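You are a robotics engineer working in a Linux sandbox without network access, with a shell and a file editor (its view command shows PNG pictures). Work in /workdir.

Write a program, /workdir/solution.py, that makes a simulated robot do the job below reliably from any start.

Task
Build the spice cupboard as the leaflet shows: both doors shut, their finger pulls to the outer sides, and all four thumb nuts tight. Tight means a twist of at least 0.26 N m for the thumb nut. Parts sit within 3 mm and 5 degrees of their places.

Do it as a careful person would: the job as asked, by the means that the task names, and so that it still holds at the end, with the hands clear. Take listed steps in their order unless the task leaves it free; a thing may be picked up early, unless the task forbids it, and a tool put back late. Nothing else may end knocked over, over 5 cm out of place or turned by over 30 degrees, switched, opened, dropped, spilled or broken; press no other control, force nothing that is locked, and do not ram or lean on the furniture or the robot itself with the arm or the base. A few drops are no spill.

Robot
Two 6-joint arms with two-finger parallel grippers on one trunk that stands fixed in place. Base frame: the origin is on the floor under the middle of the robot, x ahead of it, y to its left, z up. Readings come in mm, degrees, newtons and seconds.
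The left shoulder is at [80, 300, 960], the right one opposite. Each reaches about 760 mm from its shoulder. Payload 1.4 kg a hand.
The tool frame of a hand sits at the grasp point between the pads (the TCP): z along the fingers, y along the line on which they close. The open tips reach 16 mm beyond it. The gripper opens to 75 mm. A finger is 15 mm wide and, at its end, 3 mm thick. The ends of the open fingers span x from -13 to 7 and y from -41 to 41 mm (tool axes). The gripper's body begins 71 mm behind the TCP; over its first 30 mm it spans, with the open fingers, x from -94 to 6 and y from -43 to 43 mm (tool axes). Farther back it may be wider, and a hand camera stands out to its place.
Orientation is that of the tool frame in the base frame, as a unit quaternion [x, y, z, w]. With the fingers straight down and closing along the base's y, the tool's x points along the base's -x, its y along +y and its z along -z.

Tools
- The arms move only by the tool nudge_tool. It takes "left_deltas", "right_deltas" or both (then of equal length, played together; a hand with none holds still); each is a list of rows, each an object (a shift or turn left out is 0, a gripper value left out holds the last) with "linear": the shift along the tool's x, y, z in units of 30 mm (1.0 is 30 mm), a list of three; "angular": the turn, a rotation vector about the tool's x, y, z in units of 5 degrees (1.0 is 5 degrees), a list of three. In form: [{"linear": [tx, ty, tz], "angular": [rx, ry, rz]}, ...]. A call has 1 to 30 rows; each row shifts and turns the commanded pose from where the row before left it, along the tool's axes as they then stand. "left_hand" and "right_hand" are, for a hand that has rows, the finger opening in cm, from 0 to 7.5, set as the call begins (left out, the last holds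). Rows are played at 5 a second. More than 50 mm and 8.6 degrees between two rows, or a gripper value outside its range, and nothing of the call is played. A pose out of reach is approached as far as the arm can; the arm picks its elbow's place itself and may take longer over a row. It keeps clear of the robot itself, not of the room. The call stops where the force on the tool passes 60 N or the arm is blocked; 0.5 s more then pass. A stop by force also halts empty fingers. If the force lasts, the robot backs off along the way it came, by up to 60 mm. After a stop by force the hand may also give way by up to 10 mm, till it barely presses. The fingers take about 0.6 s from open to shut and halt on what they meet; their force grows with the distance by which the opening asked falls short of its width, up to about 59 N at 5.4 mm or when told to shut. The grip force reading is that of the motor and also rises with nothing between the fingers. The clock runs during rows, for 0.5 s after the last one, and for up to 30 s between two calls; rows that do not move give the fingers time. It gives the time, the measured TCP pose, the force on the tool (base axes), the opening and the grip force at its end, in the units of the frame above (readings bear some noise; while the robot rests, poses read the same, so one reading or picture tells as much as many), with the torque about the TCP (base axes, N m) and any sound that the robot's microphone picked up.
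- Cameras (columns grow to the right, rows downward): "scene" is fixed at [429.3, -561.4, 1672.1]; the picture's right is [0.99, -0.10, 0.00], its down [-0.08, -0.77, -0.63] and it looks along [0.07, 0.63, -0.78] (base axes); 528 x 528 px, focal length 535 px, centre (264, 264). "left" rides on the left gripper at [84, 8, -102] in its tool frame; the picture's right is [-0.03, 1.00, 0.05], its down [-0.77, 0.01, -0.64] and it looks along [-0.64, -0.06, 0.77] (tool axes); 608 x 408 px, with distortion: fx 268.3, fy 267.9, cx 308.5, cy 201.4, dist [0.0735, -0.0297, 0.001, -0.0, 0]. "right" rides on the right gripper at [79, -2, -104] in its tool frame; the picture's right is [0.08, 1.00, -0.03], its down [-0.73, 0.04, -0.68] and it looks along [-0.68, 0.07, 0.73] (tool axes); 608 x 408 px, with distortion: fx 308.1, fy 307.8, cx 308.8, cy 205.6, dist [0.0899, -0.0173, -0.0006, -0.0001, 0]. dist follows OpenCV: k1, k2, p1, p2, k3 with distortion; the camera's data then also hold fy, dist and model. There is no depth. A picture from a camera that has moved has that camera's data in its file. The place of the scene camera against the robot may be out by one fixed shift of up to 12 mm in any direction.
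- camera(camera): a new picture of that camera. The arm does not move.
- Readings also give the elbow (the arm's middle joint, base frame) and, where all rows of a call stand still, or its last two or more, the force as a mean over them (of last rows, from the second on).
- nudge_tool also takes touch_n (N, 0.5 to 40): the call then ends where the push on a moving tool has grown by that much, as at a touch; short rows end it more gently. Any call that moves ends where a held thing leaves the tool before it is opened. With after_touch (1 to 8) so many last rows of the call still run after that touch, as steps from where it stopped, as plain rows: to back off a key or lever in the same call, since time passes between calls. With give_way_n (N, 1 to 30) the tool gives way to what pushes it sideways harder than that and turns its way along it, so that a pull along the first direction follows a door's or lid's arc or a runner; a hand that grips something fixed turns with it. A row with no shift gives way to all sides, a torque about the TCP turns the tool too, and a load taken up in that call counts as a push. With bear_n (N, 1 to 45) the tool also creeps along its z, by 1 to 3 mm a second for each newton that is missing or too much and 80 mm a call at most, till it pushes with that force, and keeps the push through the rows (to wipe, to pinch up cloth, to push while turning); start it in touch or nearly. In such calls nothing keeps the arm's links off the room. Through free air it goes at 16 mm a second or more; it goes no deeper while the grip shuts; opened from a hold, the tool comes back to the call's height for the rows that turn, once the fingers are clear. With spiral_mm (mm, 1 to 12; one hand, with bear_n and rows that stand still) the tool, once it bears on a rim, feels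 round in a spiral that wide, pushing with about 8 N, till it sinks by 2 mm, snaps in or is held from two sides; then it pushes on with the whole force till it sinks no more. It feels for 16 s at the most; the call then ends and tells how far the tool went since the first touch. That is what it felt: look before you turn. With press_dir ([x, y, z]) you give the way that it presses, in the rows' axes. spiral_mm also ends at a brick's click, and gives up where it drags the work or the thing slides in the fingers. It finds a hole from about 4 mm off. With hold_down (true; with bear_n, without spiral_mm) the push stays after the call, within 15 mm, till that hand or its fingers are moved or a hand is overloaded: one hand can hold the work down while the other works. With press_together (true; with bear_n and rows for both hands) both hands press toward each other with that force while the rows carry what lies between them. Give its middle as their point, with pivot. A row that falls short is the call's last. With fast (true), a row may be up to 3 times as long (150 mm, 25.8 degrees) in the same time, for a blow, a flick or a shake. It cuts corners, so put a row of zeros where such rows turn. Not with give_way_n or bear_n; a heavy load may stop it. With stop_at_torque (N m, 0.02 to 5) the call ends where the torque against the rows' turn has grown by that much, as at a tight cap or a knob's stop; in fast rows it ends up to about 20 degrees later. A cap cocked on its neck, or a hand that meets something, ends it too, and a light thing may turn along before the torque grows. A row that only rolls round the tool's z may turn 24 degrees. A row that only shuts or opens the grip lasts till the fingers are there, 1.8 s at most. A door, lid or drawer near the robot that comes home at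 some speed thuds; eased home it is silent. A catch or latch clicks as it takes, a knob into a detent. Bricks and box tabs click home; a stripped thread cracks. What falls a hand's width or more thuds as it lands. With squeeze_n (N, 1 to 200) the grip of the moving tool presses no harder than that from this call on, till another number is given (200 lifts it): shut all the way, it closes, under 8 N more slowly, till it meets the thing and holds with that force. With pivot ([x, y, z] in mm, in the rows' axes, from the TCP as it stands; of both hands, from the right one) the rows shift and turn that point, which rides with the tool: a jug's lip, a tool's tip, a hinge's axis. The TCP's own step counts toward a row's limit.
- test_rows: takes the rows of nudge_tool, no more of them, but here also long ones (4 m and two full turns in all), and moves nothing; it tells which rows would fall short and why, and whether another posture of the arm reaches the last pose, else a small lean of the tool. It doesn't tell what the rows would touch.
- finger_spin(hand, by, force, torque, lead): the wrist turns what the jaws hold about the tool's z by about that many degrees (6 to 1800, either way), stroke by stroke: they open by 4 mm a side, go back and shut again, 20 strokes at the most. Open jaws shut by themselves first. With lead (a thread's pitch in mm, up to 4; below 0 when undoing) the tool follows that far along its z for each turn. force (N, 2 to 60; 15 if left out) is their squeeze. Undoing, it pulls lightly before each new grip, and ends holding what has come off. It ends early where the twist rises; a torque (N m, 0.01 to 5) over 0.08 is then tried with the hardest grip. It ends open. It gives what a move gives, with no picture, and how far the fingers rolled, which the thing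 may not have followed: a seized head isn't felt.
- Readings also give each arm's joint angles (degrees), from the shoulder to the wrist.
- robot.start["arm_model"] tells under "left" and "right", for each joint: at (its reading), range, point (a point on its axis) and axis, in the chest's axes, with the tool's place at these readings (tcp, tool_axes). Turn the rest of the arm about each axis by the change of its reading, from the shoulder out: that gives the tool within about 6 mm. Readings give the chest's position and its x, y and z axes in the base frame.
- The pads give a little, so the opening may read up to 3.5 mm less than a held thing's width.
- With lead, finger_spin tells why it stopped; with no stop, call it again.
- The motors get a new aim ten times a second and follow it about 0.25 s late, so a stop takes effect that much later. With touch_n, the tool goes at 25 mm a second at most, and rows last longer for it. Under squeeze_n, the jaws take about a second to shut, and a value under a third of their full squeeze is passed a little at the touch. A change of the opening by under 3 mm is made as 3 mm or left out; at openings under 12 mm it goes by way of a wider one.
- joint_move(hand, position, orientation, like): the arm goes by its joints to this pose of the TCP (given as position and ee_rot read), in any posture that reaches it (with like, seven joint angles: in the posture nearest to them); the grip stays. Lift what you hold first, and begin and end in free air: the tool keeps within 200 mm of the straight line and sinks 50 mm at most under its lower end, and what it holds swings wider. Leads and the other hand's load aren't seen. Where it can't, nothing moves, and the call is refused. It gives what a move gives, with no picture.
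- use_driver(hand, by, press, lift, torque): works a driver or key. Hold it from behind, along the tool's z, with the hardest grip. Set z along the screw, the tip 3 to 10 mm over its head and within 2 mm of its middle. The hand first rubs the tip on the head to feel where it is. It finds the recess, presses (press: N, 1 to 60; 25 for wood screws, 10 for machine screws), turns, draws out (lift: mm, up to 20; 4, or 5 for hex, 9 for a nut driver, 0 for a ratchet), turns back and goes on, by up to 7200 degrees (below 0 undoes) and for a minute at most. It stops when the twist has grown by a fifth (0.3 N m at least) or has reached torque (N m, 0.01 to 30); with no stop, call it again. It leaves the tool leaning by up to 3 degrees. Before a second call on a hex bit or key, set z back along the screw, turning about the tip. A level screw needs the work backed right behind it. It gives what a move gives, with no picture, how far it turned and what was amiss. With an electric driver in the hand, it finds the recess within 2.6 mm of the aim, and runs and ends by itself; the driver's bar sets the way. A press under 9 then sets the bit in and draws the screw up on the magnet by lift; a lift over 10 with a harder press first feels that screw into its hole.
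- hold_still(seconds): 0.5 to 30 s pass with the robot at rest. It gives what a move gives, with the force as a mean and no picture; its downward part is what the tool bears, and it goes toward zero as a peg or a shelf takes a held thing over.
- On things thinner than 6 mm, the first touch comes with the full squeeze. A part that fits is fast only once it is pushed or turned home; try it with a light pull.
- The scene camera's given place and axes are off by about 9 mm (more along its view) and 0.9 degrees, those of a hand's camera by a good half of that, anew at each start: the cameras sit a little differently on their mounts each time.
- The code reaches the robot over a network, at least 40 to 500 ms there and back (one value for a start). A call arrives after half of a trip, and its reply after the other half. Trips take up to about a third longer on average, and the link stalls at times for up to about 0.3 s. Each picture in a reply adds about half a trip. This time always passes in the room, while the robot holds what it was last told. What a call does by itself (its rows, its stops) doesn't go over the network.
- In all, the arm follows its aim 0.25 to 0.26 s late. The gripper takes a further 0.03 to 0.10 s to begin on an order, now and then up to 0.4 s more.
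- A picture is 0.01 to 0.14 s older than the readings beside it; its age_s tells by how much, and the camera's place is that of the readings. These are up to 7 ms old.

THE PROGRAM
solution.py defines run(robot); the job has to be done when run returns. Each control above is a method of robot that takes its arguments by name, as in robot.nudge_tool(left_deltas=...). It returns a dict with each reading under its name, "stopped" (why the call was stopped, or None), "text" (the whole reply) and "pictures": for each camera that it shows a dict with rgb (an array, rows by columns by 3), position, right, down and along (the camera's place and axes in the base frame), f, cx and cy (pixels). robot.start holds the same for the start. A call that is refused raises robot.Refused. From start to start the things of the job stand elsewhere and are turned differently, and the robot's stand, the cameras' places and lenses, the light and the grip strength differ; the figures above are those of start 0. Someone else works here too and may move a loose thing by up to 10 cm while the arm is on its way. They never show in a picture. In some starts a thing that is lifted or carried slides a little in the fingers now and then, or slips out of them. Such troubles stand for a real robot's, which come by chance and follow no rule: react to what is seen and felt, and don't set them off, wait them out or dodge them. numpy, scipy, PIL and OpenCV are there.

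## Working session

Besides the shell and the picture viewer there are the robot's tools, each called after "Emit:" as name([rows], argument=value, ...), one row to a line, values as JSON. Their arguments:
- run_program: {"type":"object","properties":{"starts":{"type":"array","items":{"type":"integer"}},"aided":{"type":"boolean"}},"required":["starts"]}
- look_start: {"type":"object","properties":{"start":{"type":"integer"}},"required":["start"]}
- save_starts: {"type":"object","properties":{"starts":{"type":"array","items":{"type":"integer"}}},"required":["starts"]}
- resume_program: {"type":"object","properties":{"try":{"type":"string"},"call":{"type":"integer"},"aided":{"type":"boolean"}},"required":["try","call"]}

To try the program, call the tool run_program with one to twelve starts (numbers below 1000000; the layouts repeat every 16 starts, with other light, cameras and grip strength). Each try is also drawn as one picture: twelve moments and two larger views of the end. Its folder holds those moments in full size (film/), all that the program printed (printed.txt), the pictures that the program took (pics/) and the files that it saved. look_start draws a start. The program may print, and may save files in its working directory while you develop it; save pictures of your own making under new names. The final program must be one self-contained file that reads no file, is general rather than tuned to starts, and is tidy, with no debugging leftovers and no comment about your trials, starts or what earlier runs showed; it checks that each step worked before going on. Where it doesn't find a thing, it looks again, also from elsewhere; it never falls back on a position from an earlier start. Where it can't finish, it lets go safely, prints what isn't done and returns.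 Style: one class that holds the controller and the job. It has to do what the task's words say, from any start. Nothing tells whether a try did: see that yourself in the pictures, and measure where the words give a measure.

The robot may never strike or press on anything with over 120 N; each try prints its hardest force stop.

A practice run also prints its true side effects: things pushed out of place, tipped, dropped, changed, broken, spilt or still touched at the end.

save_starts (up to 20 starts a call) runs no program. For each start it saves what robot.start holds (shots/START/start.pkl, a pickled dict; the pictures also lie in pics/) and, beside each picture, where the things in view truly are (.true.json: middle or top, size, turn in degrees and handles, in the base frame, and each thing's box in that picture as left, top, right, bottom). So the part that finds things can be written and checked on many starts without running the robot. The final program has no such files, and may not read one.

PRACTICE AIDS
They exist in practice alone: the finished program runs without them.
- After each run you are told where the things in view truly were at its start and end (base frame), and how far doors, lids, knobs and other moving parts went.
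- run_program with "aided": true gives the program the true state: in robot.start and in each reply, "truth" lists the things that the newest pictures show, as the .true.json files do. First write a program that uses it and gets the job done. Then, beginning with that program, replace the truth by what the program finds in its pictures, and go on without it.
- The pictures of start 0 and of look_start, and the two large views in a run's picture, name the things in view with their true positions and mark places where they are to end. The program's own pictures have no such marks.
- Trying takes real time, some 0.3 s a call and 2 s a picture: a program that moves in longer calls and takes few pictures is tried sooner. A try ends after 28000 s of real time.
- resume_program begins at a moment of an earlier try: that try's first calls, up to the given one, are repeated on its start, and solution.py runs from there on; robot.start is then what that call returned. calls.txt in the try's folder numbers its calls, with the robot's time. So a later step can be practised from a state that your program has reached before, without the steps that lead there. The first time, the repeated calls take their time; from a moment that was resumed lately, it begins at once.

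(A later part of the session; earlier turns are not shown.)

View /workdir/runs/027_start165/film.png

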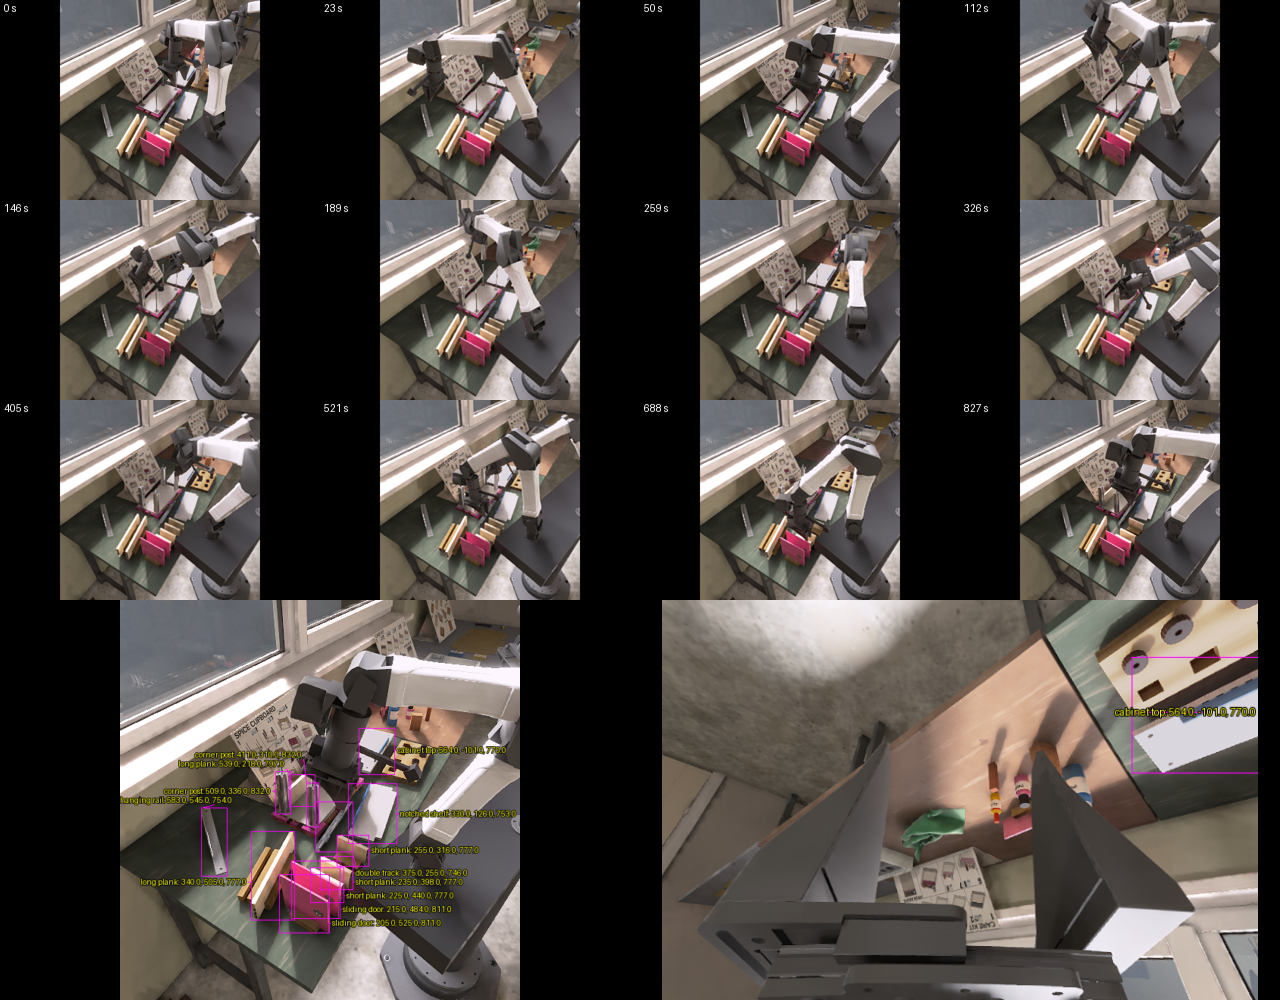

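View /workdir/runs/027_start164/film.png

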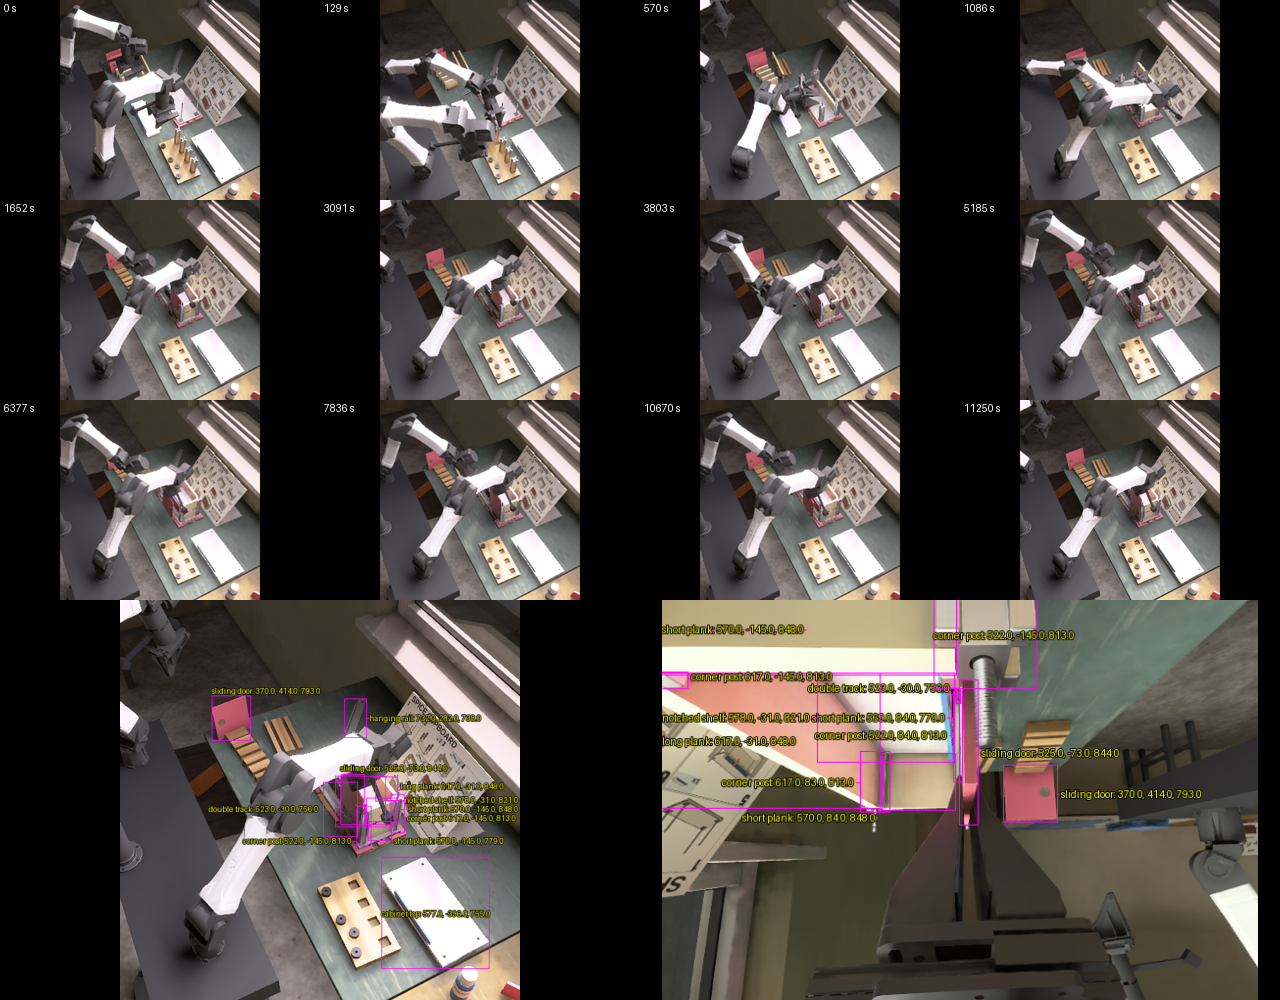

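View /workdir/runs/027_start163/film.png

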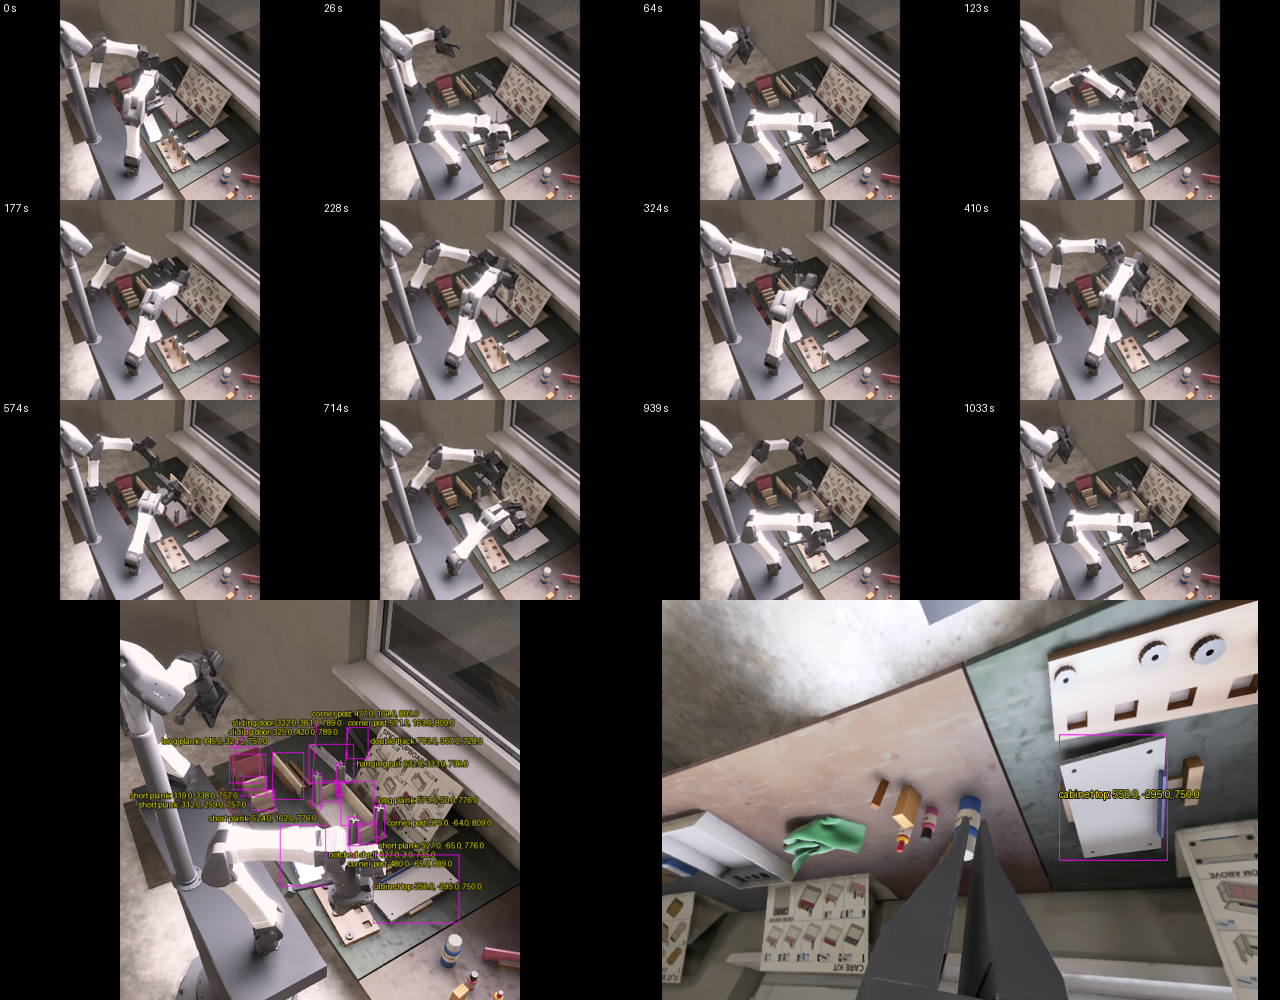

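```bash
cd /workdir && ls runs/027_start165/pics | grep png | tail -60 | tr '\n' ' '; echo; ls runs/027_start163/pics | grep png | tail -50 | tr '\n' ' '; echo; grep -n "    def " src/25_find.py src/20_vision.py src/30_motion.py src/10_state.py | cut -d: -f2- | tr -s ' ' | tr '\n' ';' | cut -c1-5000
```

```text
253_left.png 256_left.png 258_left.png 265_right.png 267_right.png 270_right.png 272_right.png 277_right.png 279_left.png 284_right.png 286_left.png 288_left.png 291_left.png 297_left.png 298_right.png 301_left.png 304_left.png 306_left.png 311_left.png 313_left.png 315_left.png 317_left.png 320_left.png 322_left.png 326_left.png 328_left.png 330_left.png 332_left.png 336_left.png 338_left.png 342_left.png 344_left.png 346_left.png 348_left.png 350_left.png 352_left.png 357_left.png 359_left.png 361_left.png 363_left.png 365_left.png 367_left.png 371_left.png 373_left.png 375_left.png 377_left.png 381_left.png 383_left.png 387_left.png 389_left.png 391_left.png 393_left.png 395_left.png 397_left.png 401_left.png 404_left.png 406_left.png 408_left.png 410_left.png 412_left.png 
346_left.png 349_right.png 353_right.png 358_left.png 359_right.png 362_left.png 364_left.png 367_left.png 369_left.png 371_left.png 373_left.png 375_left.png 377_left.png 379_left.png 381_left.png 383_left.png 385_left.png 387_left.png 389_left.png 391_left.png 394_left.png 396_left.png 398_left.png 400_left.png 404_left.png 406_left.png 415_left.png 417_left.png 419_left.png 421_left.png 423_left.png 425_left.png 427_left.png 429_left.png 431_left.png 433_left.png 435_left.png 437_left.png 439_left.png 441_left.png 444_left.png 446_left.png 448_left.png 450_left.png 452_left.png 454_left.png 456_left.png 458_left.png 460_left.png 462_left.png 
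3: def fixed(self, views):;7: def level_map(self, views, grid, height, tolerance, colour=None):;37: def template(self, kind, rest):;56: def guesses(self, kind, views, rests, area, yaws, tolerance=3.0):;79: def erase(self, views, bodies):;91: def overlaps(self, body, pose):;99: def locate(self, body, views, guesses, spreads, tries=5):;119: def take_in(self, kind, views, leads):;141: def merit(self, views, body):;146: def area(self, kind):;153: def fallen(kind):;163: def discover(self, kind, views, area=None):;187: def find_leaflet(self):;202: def accept(self, fit):;208: def follow(self, views, part):;236: def match_widely(self, views, bodies, index, spreads):;247: def register(self, view, focus=None):;261: def look(self, camera, focus=None):;270: def recalibrate(self):;290: def viewpoints(self, hand, target, distance, slopes):;301: def look_over(self, hand, target, distance=370.0, focus=None):;312: def look_from(self, hand, postures, costs, focus):;317: def offset_terms(self, part, points):;322: def watch(self, hand, part, points):;330: def doubt_left(q):;345: def unsure(self, part, points):;349: def size_up(self, hand, part, points, within):;360: def park(self, hand, insist=True):;366: def find_base(self):;391: def survey(self):;419: def look_around(self, spot, distance=300.0):;426: def confirm(self, part):;434: def search_for(self, kind):;444: def refind(self, part):;4: def given_pose(picture):;9: def prepare(self, camera, picture):;36: def camera_frame(self, view):;50: def project(view, pose, points, border=3):;65: def hidden(eye, points, solids):;80: def screens(self, view):;88: def edge_points(self, body, rows, eye):;94: def visible(self, view, bodies):;116: def outline(self, view, shown):;139: def direction_bins(span):;142: def search(self, outlines):;161: def score(z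, tolerance):;188: def measure(view, edges, window):;208: def narrowed(self, H, weight):;217: def refine(self, sights, start):;240: def match(self, views, bodies):;3: def reach(self, hand, tools):;8: def room(self, hand, q):;14: def within_reach(self, hand, tool):;24: def off(angles):;30: def blocks(self, body, pose=None):;33: def obstacles(self, *but):;42: def other_arm(self, hand):;50: def hand_beads(self, hand, opening):;55: def body_beads(self, body):;59: def gap(balls, poses, obstacles, most=25.0):;75: def clearance(self, hand, q, opening, obstacles, load=None, most=25.0):;92: def route(self, hand, goal, opening):;99: def advance(a, b):;110: def grow(tree, target):;141: def drive(self, hand, path, stride=40.0, opening=None, rest=0, tremble=0.0, shake=False, **options):;171: def check_loads(self):;179: def anchor(self, hand, share=1.0):;184: def travel(self, hand, goal, opening=None, insist=True):;198: def glide(self, hand, tools, stride=12.0, **options):;208: def grip(self, hand, opening, rest=1, **options):;211: def settle(self, hand, goal, what=None, points=((0, 0, 10),), within=0.6, tries=5):;6: def __init__(self, robot):;36: def unknowns(self, spreads):;45: def loosen(self, index, spreads, keep=1.0):;54: def scale(self):;58: def bench(self):;61: def size_of(self, body):;64: def new_body(self, kind, pose, spreads, parent="bench"):;70: def attach(self, body, parent, pose, spreads):;75: def leave_on(self, body, parent):;78: def in_hand(self, body):;81: def state(self, part):;86: def doubt(self, body, spreads):;92: def suspect_slip(self, part, spreads):;98: def redraw(self, body, twin):;106: def sharpened(hand, q, tool, turn_weight):;112: def read(self, reply, shaken=None):;129: def set_posture(self, hand, q, opening, drift):;135: def postures(self):;138: def error_terms(self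, hand, q, drift=0.0):;151: def joint_error(self, hand, q, drift=0.0):;154: def as_read(self, hand, q):;161: def joints(self, hand):;166: def trust(self, hand, tool):;172: def frame(self, what):;185: def hand_frame(self, hand, q):;192: def where(self, what):;195: def sized(self, T):;201: def middle(self, body):;204: def solids(self, body):;207: def lens_pose(self, hand):;210: def hand_blocks(self, hand, tool, opening):;217: def arm_blocks(self, hand, q, opening):;
```

```bash
cd /workdir && sed -n 141,365p src/25_find.py; sed -n 391,460p src/25_find.py
```

```text
    def merit(self, views, body):
        """How much of a body's outline is found, where each view is fitted by itself."""
        fits = [self.match([view], [body]) for view in views]
        return sum(fit.quality * fit.extent for fit in fits) / (100 + sum(fit.extent for fit in fits))

    def area(self, kind):
        """The bounds on the bench within which things of this kind are laid out."""
        holders = [rack for rack in self.racks if (kind, rack.kind) == ("nut", "post rack")]
        tips = self.blocks(holders[0])[0][1] if holders else carry(self.where(self.base), box_corners(WHOLE_BENCH))
        return np.array([tips.min(0), tips.max(0)])[:, :2]

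    @staticmethod
    def fallen(kind):
        """The ways in which a part may lie after a fall, also on other things, and how exact such a guess is."""
        form, rests = SHAPES[kind], []
        sides = np.ptp(form.bounds, axis=0)
        for roll, (rise, lift) in itertools.product(ROLLS[kind], PROPS):
            if abs(rise) < 0.4 * sides[1]:
                T = turn(0, rise / sides[1]) @ turn(1, roll * DEG) @ shift(*-form.middle)
                rests.append(shift(0, 0, lift - carry(T, box_corners(form.bounds))[:, 2].min()) @ T)
        return rests, np.r_[3, 3, 3, np.minimum(6, 400 / np.sqrt(sides @ sides - sides ** 2))]

    def discover(self, kind, views, area=None):
        """Looks for one more thing of this kind in these views; within a given area, however it lies."""
        views = self.fixed(views)
        self.erase(views, self.bodies + self.racks)
        name = "full " + kind if kind in SLOTS else kind
        rests, spreads = RESTING.get(kind, RESTING["flat"])
        if area is None:
            ways, area = [(rests[:1], spreads)], self.area(kind)
        else:
            ways = [(rests, spreads)] + ([self.fallen(kind)] if kind in ROLLS else [])
        yaws = np.arange(0, 2 * np.pi / min(2, SYMMETRY.get(kind, 1) % 24 or 1), 6 / SHAPES[kind].radius)
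        leads = [([(score, T) for score, T in self.guesses(name, views, self.sized(rests), area, yaws, 1 + spreads[0])
                   if np.hypot(T[0, 3] - 60, abs(T[1, 3]) - 300) < 810], spreads) for rests, spreads in ways]
        body = self.take_in(name, views, leads)
        if body and kind in SLOTS:
            self.racks.append(self.bodies.pop())
            body.kind, body.shape = kind, SHAPES[kind]
            parts = [self.new_body(part, self.sized(T), RACK_PLAY[part], body) for part, T in SLOTS[kind]]
            self.bodies += parts
            for part in parts:
                part.slot = body, part.pose
                self.accept(self.match(views, [part]))
        return body

    def find_leaflet(self):
        """The leaflet leans behind the base and has to be kept clear of."""
        foot = inverse(self.where("bench")) @ self.where(self.base) @ shift(0, 0, -BASE_TOP)
        views = self.fixed(self.views)
        rest, area = shift(0, 0, 2.5) @ turn(1, 30 * DEG), foot[:2, 3] + np.array([[80, -130], [210, 130]])
        self.erase(views, self.bodies + self.racks)
        guesses = {kind: self.guesses(kind, views, [rest], area, heading(foot) + spread(18, 1.5) * DEG, 4.0)
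                   for kind in LEAFLETS}
        for kind in sorted(guesses, key=lambda kind: -sum(score for score, _ in guesses[kind][:3]))[:3]:
            if self.take_in(kind, views, [(guesses[kind], (3, 18, 3, 0.2, 0.3, 1))]):
                return self.racks.append(self.bodies.pop())
        self.unseen.append(block(box((-10, 70), 265, (0, 290)), self.where("bench") @ foot @ shift(112, 0, 0) @ rest))

    # ------------------------------------------------------------ looking

    def accept(self, fit):
        good = fit.quality > 0.45 + 8 / (fit.extent + 10)
        if good:
            self.x, self.P = fit.x, fit.P
        return good

    def follow(self, views, part):
        """Fits one part to the views, doubting its pose only as far as they call for.

        It may have slid lengthwise, and a load may after all sit as it was gripped.
        Tells whether the views bear the part out; None if too little of it shows.
        """
        x, P, state, fits = self.x, self.P, self.state(part), []
        trials = [(spreads, price, 0, 1) for spreads, price in [(np.zeros(6), 0)] + DOUBTS[state]]
        if state == "held" and np.abs(x[part.index[:3]]).max() > 6:
            trials.append((SLID[state], 4, 0, 0))
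        if state in SLID:
            trials += [(SLID[state], 5, slid, 1) for slid in spread(104, 13) if 0 < abs(slid) < part.shape.bounds[1, 1]]
        for spreads, price, slid, keep in trials:
            self.x, self.P = x.copy(), P.copy()
            self.loosen(part.index, 0.0, keep)
            self.x[part.index[1]] += slid
            self.doubt(part, spreads)
            fit = self.match(views, [part])
            fit.support -= price
            if not slid or fit.quality > 0.87 and fit.support > 0:
                fits.append(fit)
            if not slid and fit.quality > 0.85:
                break
        self.x, self.P, best = x, P, max(fits, key=lambda fit: fit.support)
        self.note_ladder(fits)
        part.quality = best.quality
        return True if self.accept(best) else False if best.extent > 100 else None

    def match_widely(self, views, bodies, index, spreads):
        """Like match; but if the fit is poor, some unknowns may be further off than was thought."""
        fit, before = self.match(views, bodies), self.P
        if fit.extent < 300 or fit.quality > 0.65:
            return fit
        self.P = before.copy()
        self.loosen(index, spreads)
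        wider, self.P = self.match(views, bodies), before
        self.say('WIDER', '%.2f %.2f' % (fit.quality, wider.quality))
        return wider if wider.quality > max(0.65, fit.quality + 0.15) else fit

    def register(self, view, focus=None):
        """Fits the parts at rest to a view, and then follows the part in focus."""
        arm = self.arms.get(view.camera)
        if arm and arm.opening > 2 and not arm.load:
            self.accept(self.match([view], arm.fingers))
        others = [body for body in self.bodies if body is not focus and not self.in_hand(body)]
        view.support = 0.0
        if others:
            fit = self.match_widely([view], others, arm.wobble, 8 * WOBBLE) if arm else self.match([view], others)
            view.support = fit.support * self.accept(fit)
        seen = focus and self.follow([view], focus)
        view.place = inverse(self.where("bench")) @ self.camera_frame(view)[0]
        return seen

    def look(self, camera, focus=None):
        picture = self.robot.camera(camera=camera)["pictures"][camera]
        if camera in SIDE:
            arm = self.arms[camera]
            arm.q = self.sharpened(camera, arm.q, self.given_pose(picture) @ inverse(arm.camera), 6.0)
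        self.lenses[camera] = self.prepare(camera, picture)
        self.views = self.views[1 - self.memory:] + [self.lenses[camera]]
        return self.register(self.views[-1], focus)

    def recalibrate(self):
        """Goes through all views a few more times, the most telling first, and keeps the outcome that fits best."""
        now, best = self.postures(), Record(support=-np.inf)
        for _ in range(3):
            self.x, self.P = self.x.copy(), np.pad(self.first_doubt / 2, (0, len(self.x) - len(self.first_doubt)))
            for body in self.bodies:
                self.doubt(body, (3, 3, 0.3, 0.1, 0.1, 1) if body is self.base else (2, 2, 0.7, 0.5, 0.5, 1))
            for view in sorted(self.views, key=lambda view: -view.support):
                for hand, posture in view.arms.items():
                    self.set_posture(hand, *posture)
                    self.loosen(self.arms[hand].wobble, WOBBLE, keep=0.0)
                self.register(view)
            outcome = Record(support=sum(view.support for view in self.views), x=self.x, P=self.P,
                             views=[Record(**vars(view)) for view in self.views])
            best = max(best, outcome, key=lambda result: result.support)
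        self.x, self.P, self.views = best.x, best.P, best.views
        for hand, posture in now.items():
            self.set_posture(hand, *posture)
            self.loosen(self.arms[hand].wobble, WOBBLE, keep=0.0)

    def viewpoints(self, hand, target, distance, slopes):
        """Clear postures in which the hand's camera has the target beside its fingers, and where it then is."""
        toward = np.arctan2(*(target - shoulder(hand))[1::-1])
        swing, slope, roll, far = self.rng.uniform((-1.5, slopes[0] * DEG, -1, 0.85),
                                                   (1.5, slopes[1] * DEG, 1, 1.4), (2500, 4)).T
        sight = shift(*target) @ turn(2, toward + swing) @ turn(1, -slope) @ turn(2, roll) @ shift(0, 0, far * distance)
        q, room = self.reach(hand, sight @ turn(1, 24 * DEG) @ FINGERS_DOWN @ shift(*-self.lens_pose(hand)[:3, 3]))
        keep = np.flatnonzero(room > 3 * DEG)[:250]
        keep = keep[self.clearance(hand, q[keep], AJAR, self.obstacles() + self.other_arm(hand)) > 20]
        return q[keep], sight[keep, :3, 3]

    def look_over(self, hand, target, distance=370.0, focus=None):
        """Looks down on a spot from a side from which it has not been seen lately."""
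        for slopes in ((10, 45), (45, 65)):
            q, eyes = self.viewpoints(hand, target, distance * (1 + slopes[0] / 200), slopes)
            if len(q):
                earlier = carry(self.where("bench"), [view.place[:3, 3] for view in self.views])
                novelty = np.linalg.norm(eyes[:, None] - earlier, axis=2).min(1).clip(0, 0.35 * distance)
                costs = 0.15 * effort(q, self.joints(hand)) + 0.3 * np.linalg.norm(eyes - target, axis=1) - novelty
                return self.look_from(hand, q, costs, focus)
        return False

    def look_from(self, hand, postures, costs, focus):
        """Looks from the cheapest of these postures that the arm can get to."""
        there = any(self.travel(hand, q, AJAR, False) for q in postures[np.argsort(costs)[:3]])
        return self.look(hand, focus) if there else None

    def offset_terms(self, part, points):
        """How the unknowns move these points of a part against the base."""
        (T, J), base = self.frame(part), self.frame(self.base)[1]
        return np.concatenate([np.diag([1, 1, 0.5]) @ twists(shift(*-p))[:3] @ (J - base) for p in carry(T, points)])

    def watch(self, hand, part, points):
        """Brings a hand's camera to where it tells most about these points of a part, and looks."""
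        terms, now = self.offset_terms(part, points), self.postures()[hand]
        spots = carry(self.where(part), points)
        postures = np.concatenate([self.viewpoints(hand, spot, distance, (20, 95))[0][:12]
                                   for spot, distance in ((spots.mean(0), 230), (spots[0], 210),
                                                          (spots[-1], 210), (spots.mean(0), 330))])

        def doubt_left(q):
            self.set_posture(hand, q - self.joint_error(hand, q), AJAR, now[2])
            view = Record(**{**vars(self.lenses[hand]), "arms": self.postures()})
            shown = self.visible(view, [part] + [body for body in self.bodies if body.placed and body is not part])
            if not shown:
                return np.inf
            e = self.outline(view, shown)
            H = (e.normal[:, None] @ e.A)[:, 0]
            return np.sqrt(np.trace(terms @ self.narrowed(H, 2 * e.share)[1] @ terms.T) / len(points))

        self.loosen(self.arms[hand].wobble, WOBBLE, keep=0.0)
        costs = [doubt_left(q) * (2000 + effort(q, now[0]) + effort(q, UPRIGHT)) for q in postures]
        self.set_posture(hand, *now)
        return self.look_from(hand, postures, costs, part)

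    def unsure(self, part, points):
        terms = self.offset_terms(part, points)
        return np.sqrt(np.diag(terms @ self.P @ terms.T).max())

    def size_up(self, hand, part, points, within):
        """Watches the other hand's load from as many sides as it takes to know these points of it."""
        for quality in (0.77, 0.7, 0.6, 0.0):
            seen = self.watch(hand, part, points)
            if seen is False or seen and part.quality < quality:
                self.suspect_slip(part, SLIP)
            elif seen and self.unsure(part, points) < within:
                break
            within *= 1.3
        return seen

    def park(self, hand, insist=True):
        tool = shift(215, 400 * SIDE[hand], 1030) @ turn(2, 30 * DEG * SIDE[hand]) @ turn(1, -15 * DEG) @ FINGERS_DOWN
        goal = backward(hand, tool)
        if effort(goal, self.joints(hand)) > 30 and not self.arms[hand].load:
            self.travel(hand, goal, insist=insist)

    def survey(self):
        """Finds everything, and measures the arms' errors against the base."""
        self.unseen = [block(box((200, 1500), 1500, (0, 945)), np.eye(4)),
                       block(box((680, 1500), 1500, (0, 1000)), np.eye(4))]
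        for hand in SIDE:
            self.look(hand)
            self.park(hand)
        first = self.find_base()
        for hand in (first, OTHER[first]):
            for x, y in SURVEY_SPOTS[hand]:
                self.look_over(hand, carry(self.where(self.base), [(x, y, 0)])[0])
            self.park(hand)
        self.look("scene")
        self.unseen = [block(box(700, (-1500, -570), (-30, 110)), self.where(self.base))]
        self.recalibrate()
        missing = [kind for kind in (*SLOTS, "shelf") if not self.discover(kind, self.views)]
        self.recalibrate()
        self.find_leaflet()
        missing = [kind for kind in missing + ["top", "rail", "track"] if not self.discover(kind, self.views)]
        for _ in range(4):
            self.discover("nut", self.views)
        for kind in missing:
            self.search_for(kind)
        self.memory = 8
        footprints = [tips[:, :2] for body in self.bodies + self.racks if body.kind not in LEAFLETS
                      for _, tips in self.blocks(body)]
        self.bench_edges = ConvexHull(np.concatenate(footprints)).equations

    def look_around(self, spot, distance=300.0):
        """Three new views of a spot on the bench."""
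        self.park(OTHER[nearer_hand(spot)])
        for _ in range(3):
            self.look_over(nearer_hand(spot), np.r_[spot[:2], self.bench], distance)
        return self.fixed(self.views[-3:])

    def confirm(self, part):
        """Looks at a find from three more sides, and forgets it unless they bear it out."""
        merit = self.merit(self.look_around(self.middle(part), 230.0 if part.kind == "nut" else 300.0), part)
        self.say('CONFIRM', part.kind, '%.2f' % merit)
        if merit < (0.55 if part.kind in ("nut", "post") else 0.66):
            self.bodies.remove(part)
        return part in self.bodies

    def search_for(self, kind):
        """Looks for a thing from new places: first where it was lost, then all over the bench."""
        spots = carry(self.where(self.base),
                      [(x, y, 0) for x, y in sorted(SEARCH_SPOTS, key=lambda p: -p[1] * LIES.get(kind, 0))])
        for spot in self.lost_at.get(kind, []) * 2 + [self.area(kind).mean(0)] * (kind == "nut") + list(spots):
            body = self.discover(kind, self.look_around(spot), spot[:2] + np.array([[-210], [210]]))
            if body and (kind in SLOTS or self.confirm(body)):
                return body
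        raise RuntimeError(f"no {kind} was found")

    def refind(self, part):
        """Finds a part again that is not where it was: in its rack, which may have moved, or else on the bench."""
        spot = self.middle(part)
        if part.slot and np.linalg.norm(spot - self.middle(rack := part.slot[0])) < 250:
            self.attach(part, *part.slot, RACK_PLAY[part.kind])
            views, racked = self.look_around(self.middle(part)), [body for body in self.bodies if body.parent is rack]
            for far in (1, 4):
                self.accept(self.match_widely(views, racked + [rack], rack.index,
                                              np.array([10, 10, 0, 0, 0, 3 * DEG]) * far))
            if self.follow(views, part) and self.match(views, [part]).quality > 0.65:
                return
        self.bodies.remove(part)
        self.lost_at[part.kind] = [spot]
        self.search_for(part.kind)
```

```bash
cd /workdir && cat > mo.py <<'E'
import sys, cv2, numpy as np, glob
run, out, cols = sys.argv[1], sys.argv[2], int(sys.argv[3])
ims=[]
for i in sys.argv[4:]:
    f=glob.glob(f'runs/{run}/pics/{i}_*.png')[0]
    im=cv2.imread(f); cv2.putText(im,f.split('/')[-1],(5,20),0,0.6,(0,255,255),2); ims.append(im)
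while len(ims)%cols: ims.append(ims[0]*0)
cv2.imwrite(f'v/{out}.png',np.vstack([np.hstack(ims[i:i+cols]) for i in range(0,len(ims),cols)]))
E
python mo.py 027_start165 a 3 301 304 306 311 313 315 322 326 328 408 410 412 &
python mo.py 027_start163 b 3 362 364 367 369 381 383 400 404 406 415 460 462; wait; ls runs/027_start164/pics | grep png | sort -n | sed -n '215,300p' | tr '\n' ' '
```

```text
731_right.png 733_left.png 742_right.png 743_left.png 748_right.png 750_left.png 758_right.png 759_left.png 766_right.png 768_left.png 777_right.png 778_left.png 786_right.png 788_left.png 791_right.png 793_left.png 801_right.png 802_left.png 811_right.png 813_left.png 821_right.png 822_left.png 829_right.png 831_left.png 839_right.png 840_left.png 851_right.png 853_left.png 858_right.png 860_left.png 867_right.png 868_left.png 876_right.png 878_left.png 884_right.png 885_left.png 890_right.png 892_left.png 899_right.png 900_left.png 910_right.png 912_left.png 915_right.png 917_left.png 924_right.png 925_left.png 931_right.png 933_left.png 935_left.png 943_right.png 944_left.png 952_right.png 954_left.png 956_left.png 961_right.png 962_left.png 972_right.png 975_left.png 978_right.png 980_left.png 983_left.png 991_right.png 992_left.png 997_right.png 999_left.png 1007_right.png 1008_left.png 1013_right.png 1015_left.png 1023_right.png 1024_left.png 1034_right.png 1036_left.png 1039_right.png 1041_left.png 1048_right.png 1049_left.png 1056_right.png 1058_left.png 1066_right.png 1067_left.png 1071_right.png 1074_left.png 1081_right.png 1082_left.png 1088_right.png 
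```

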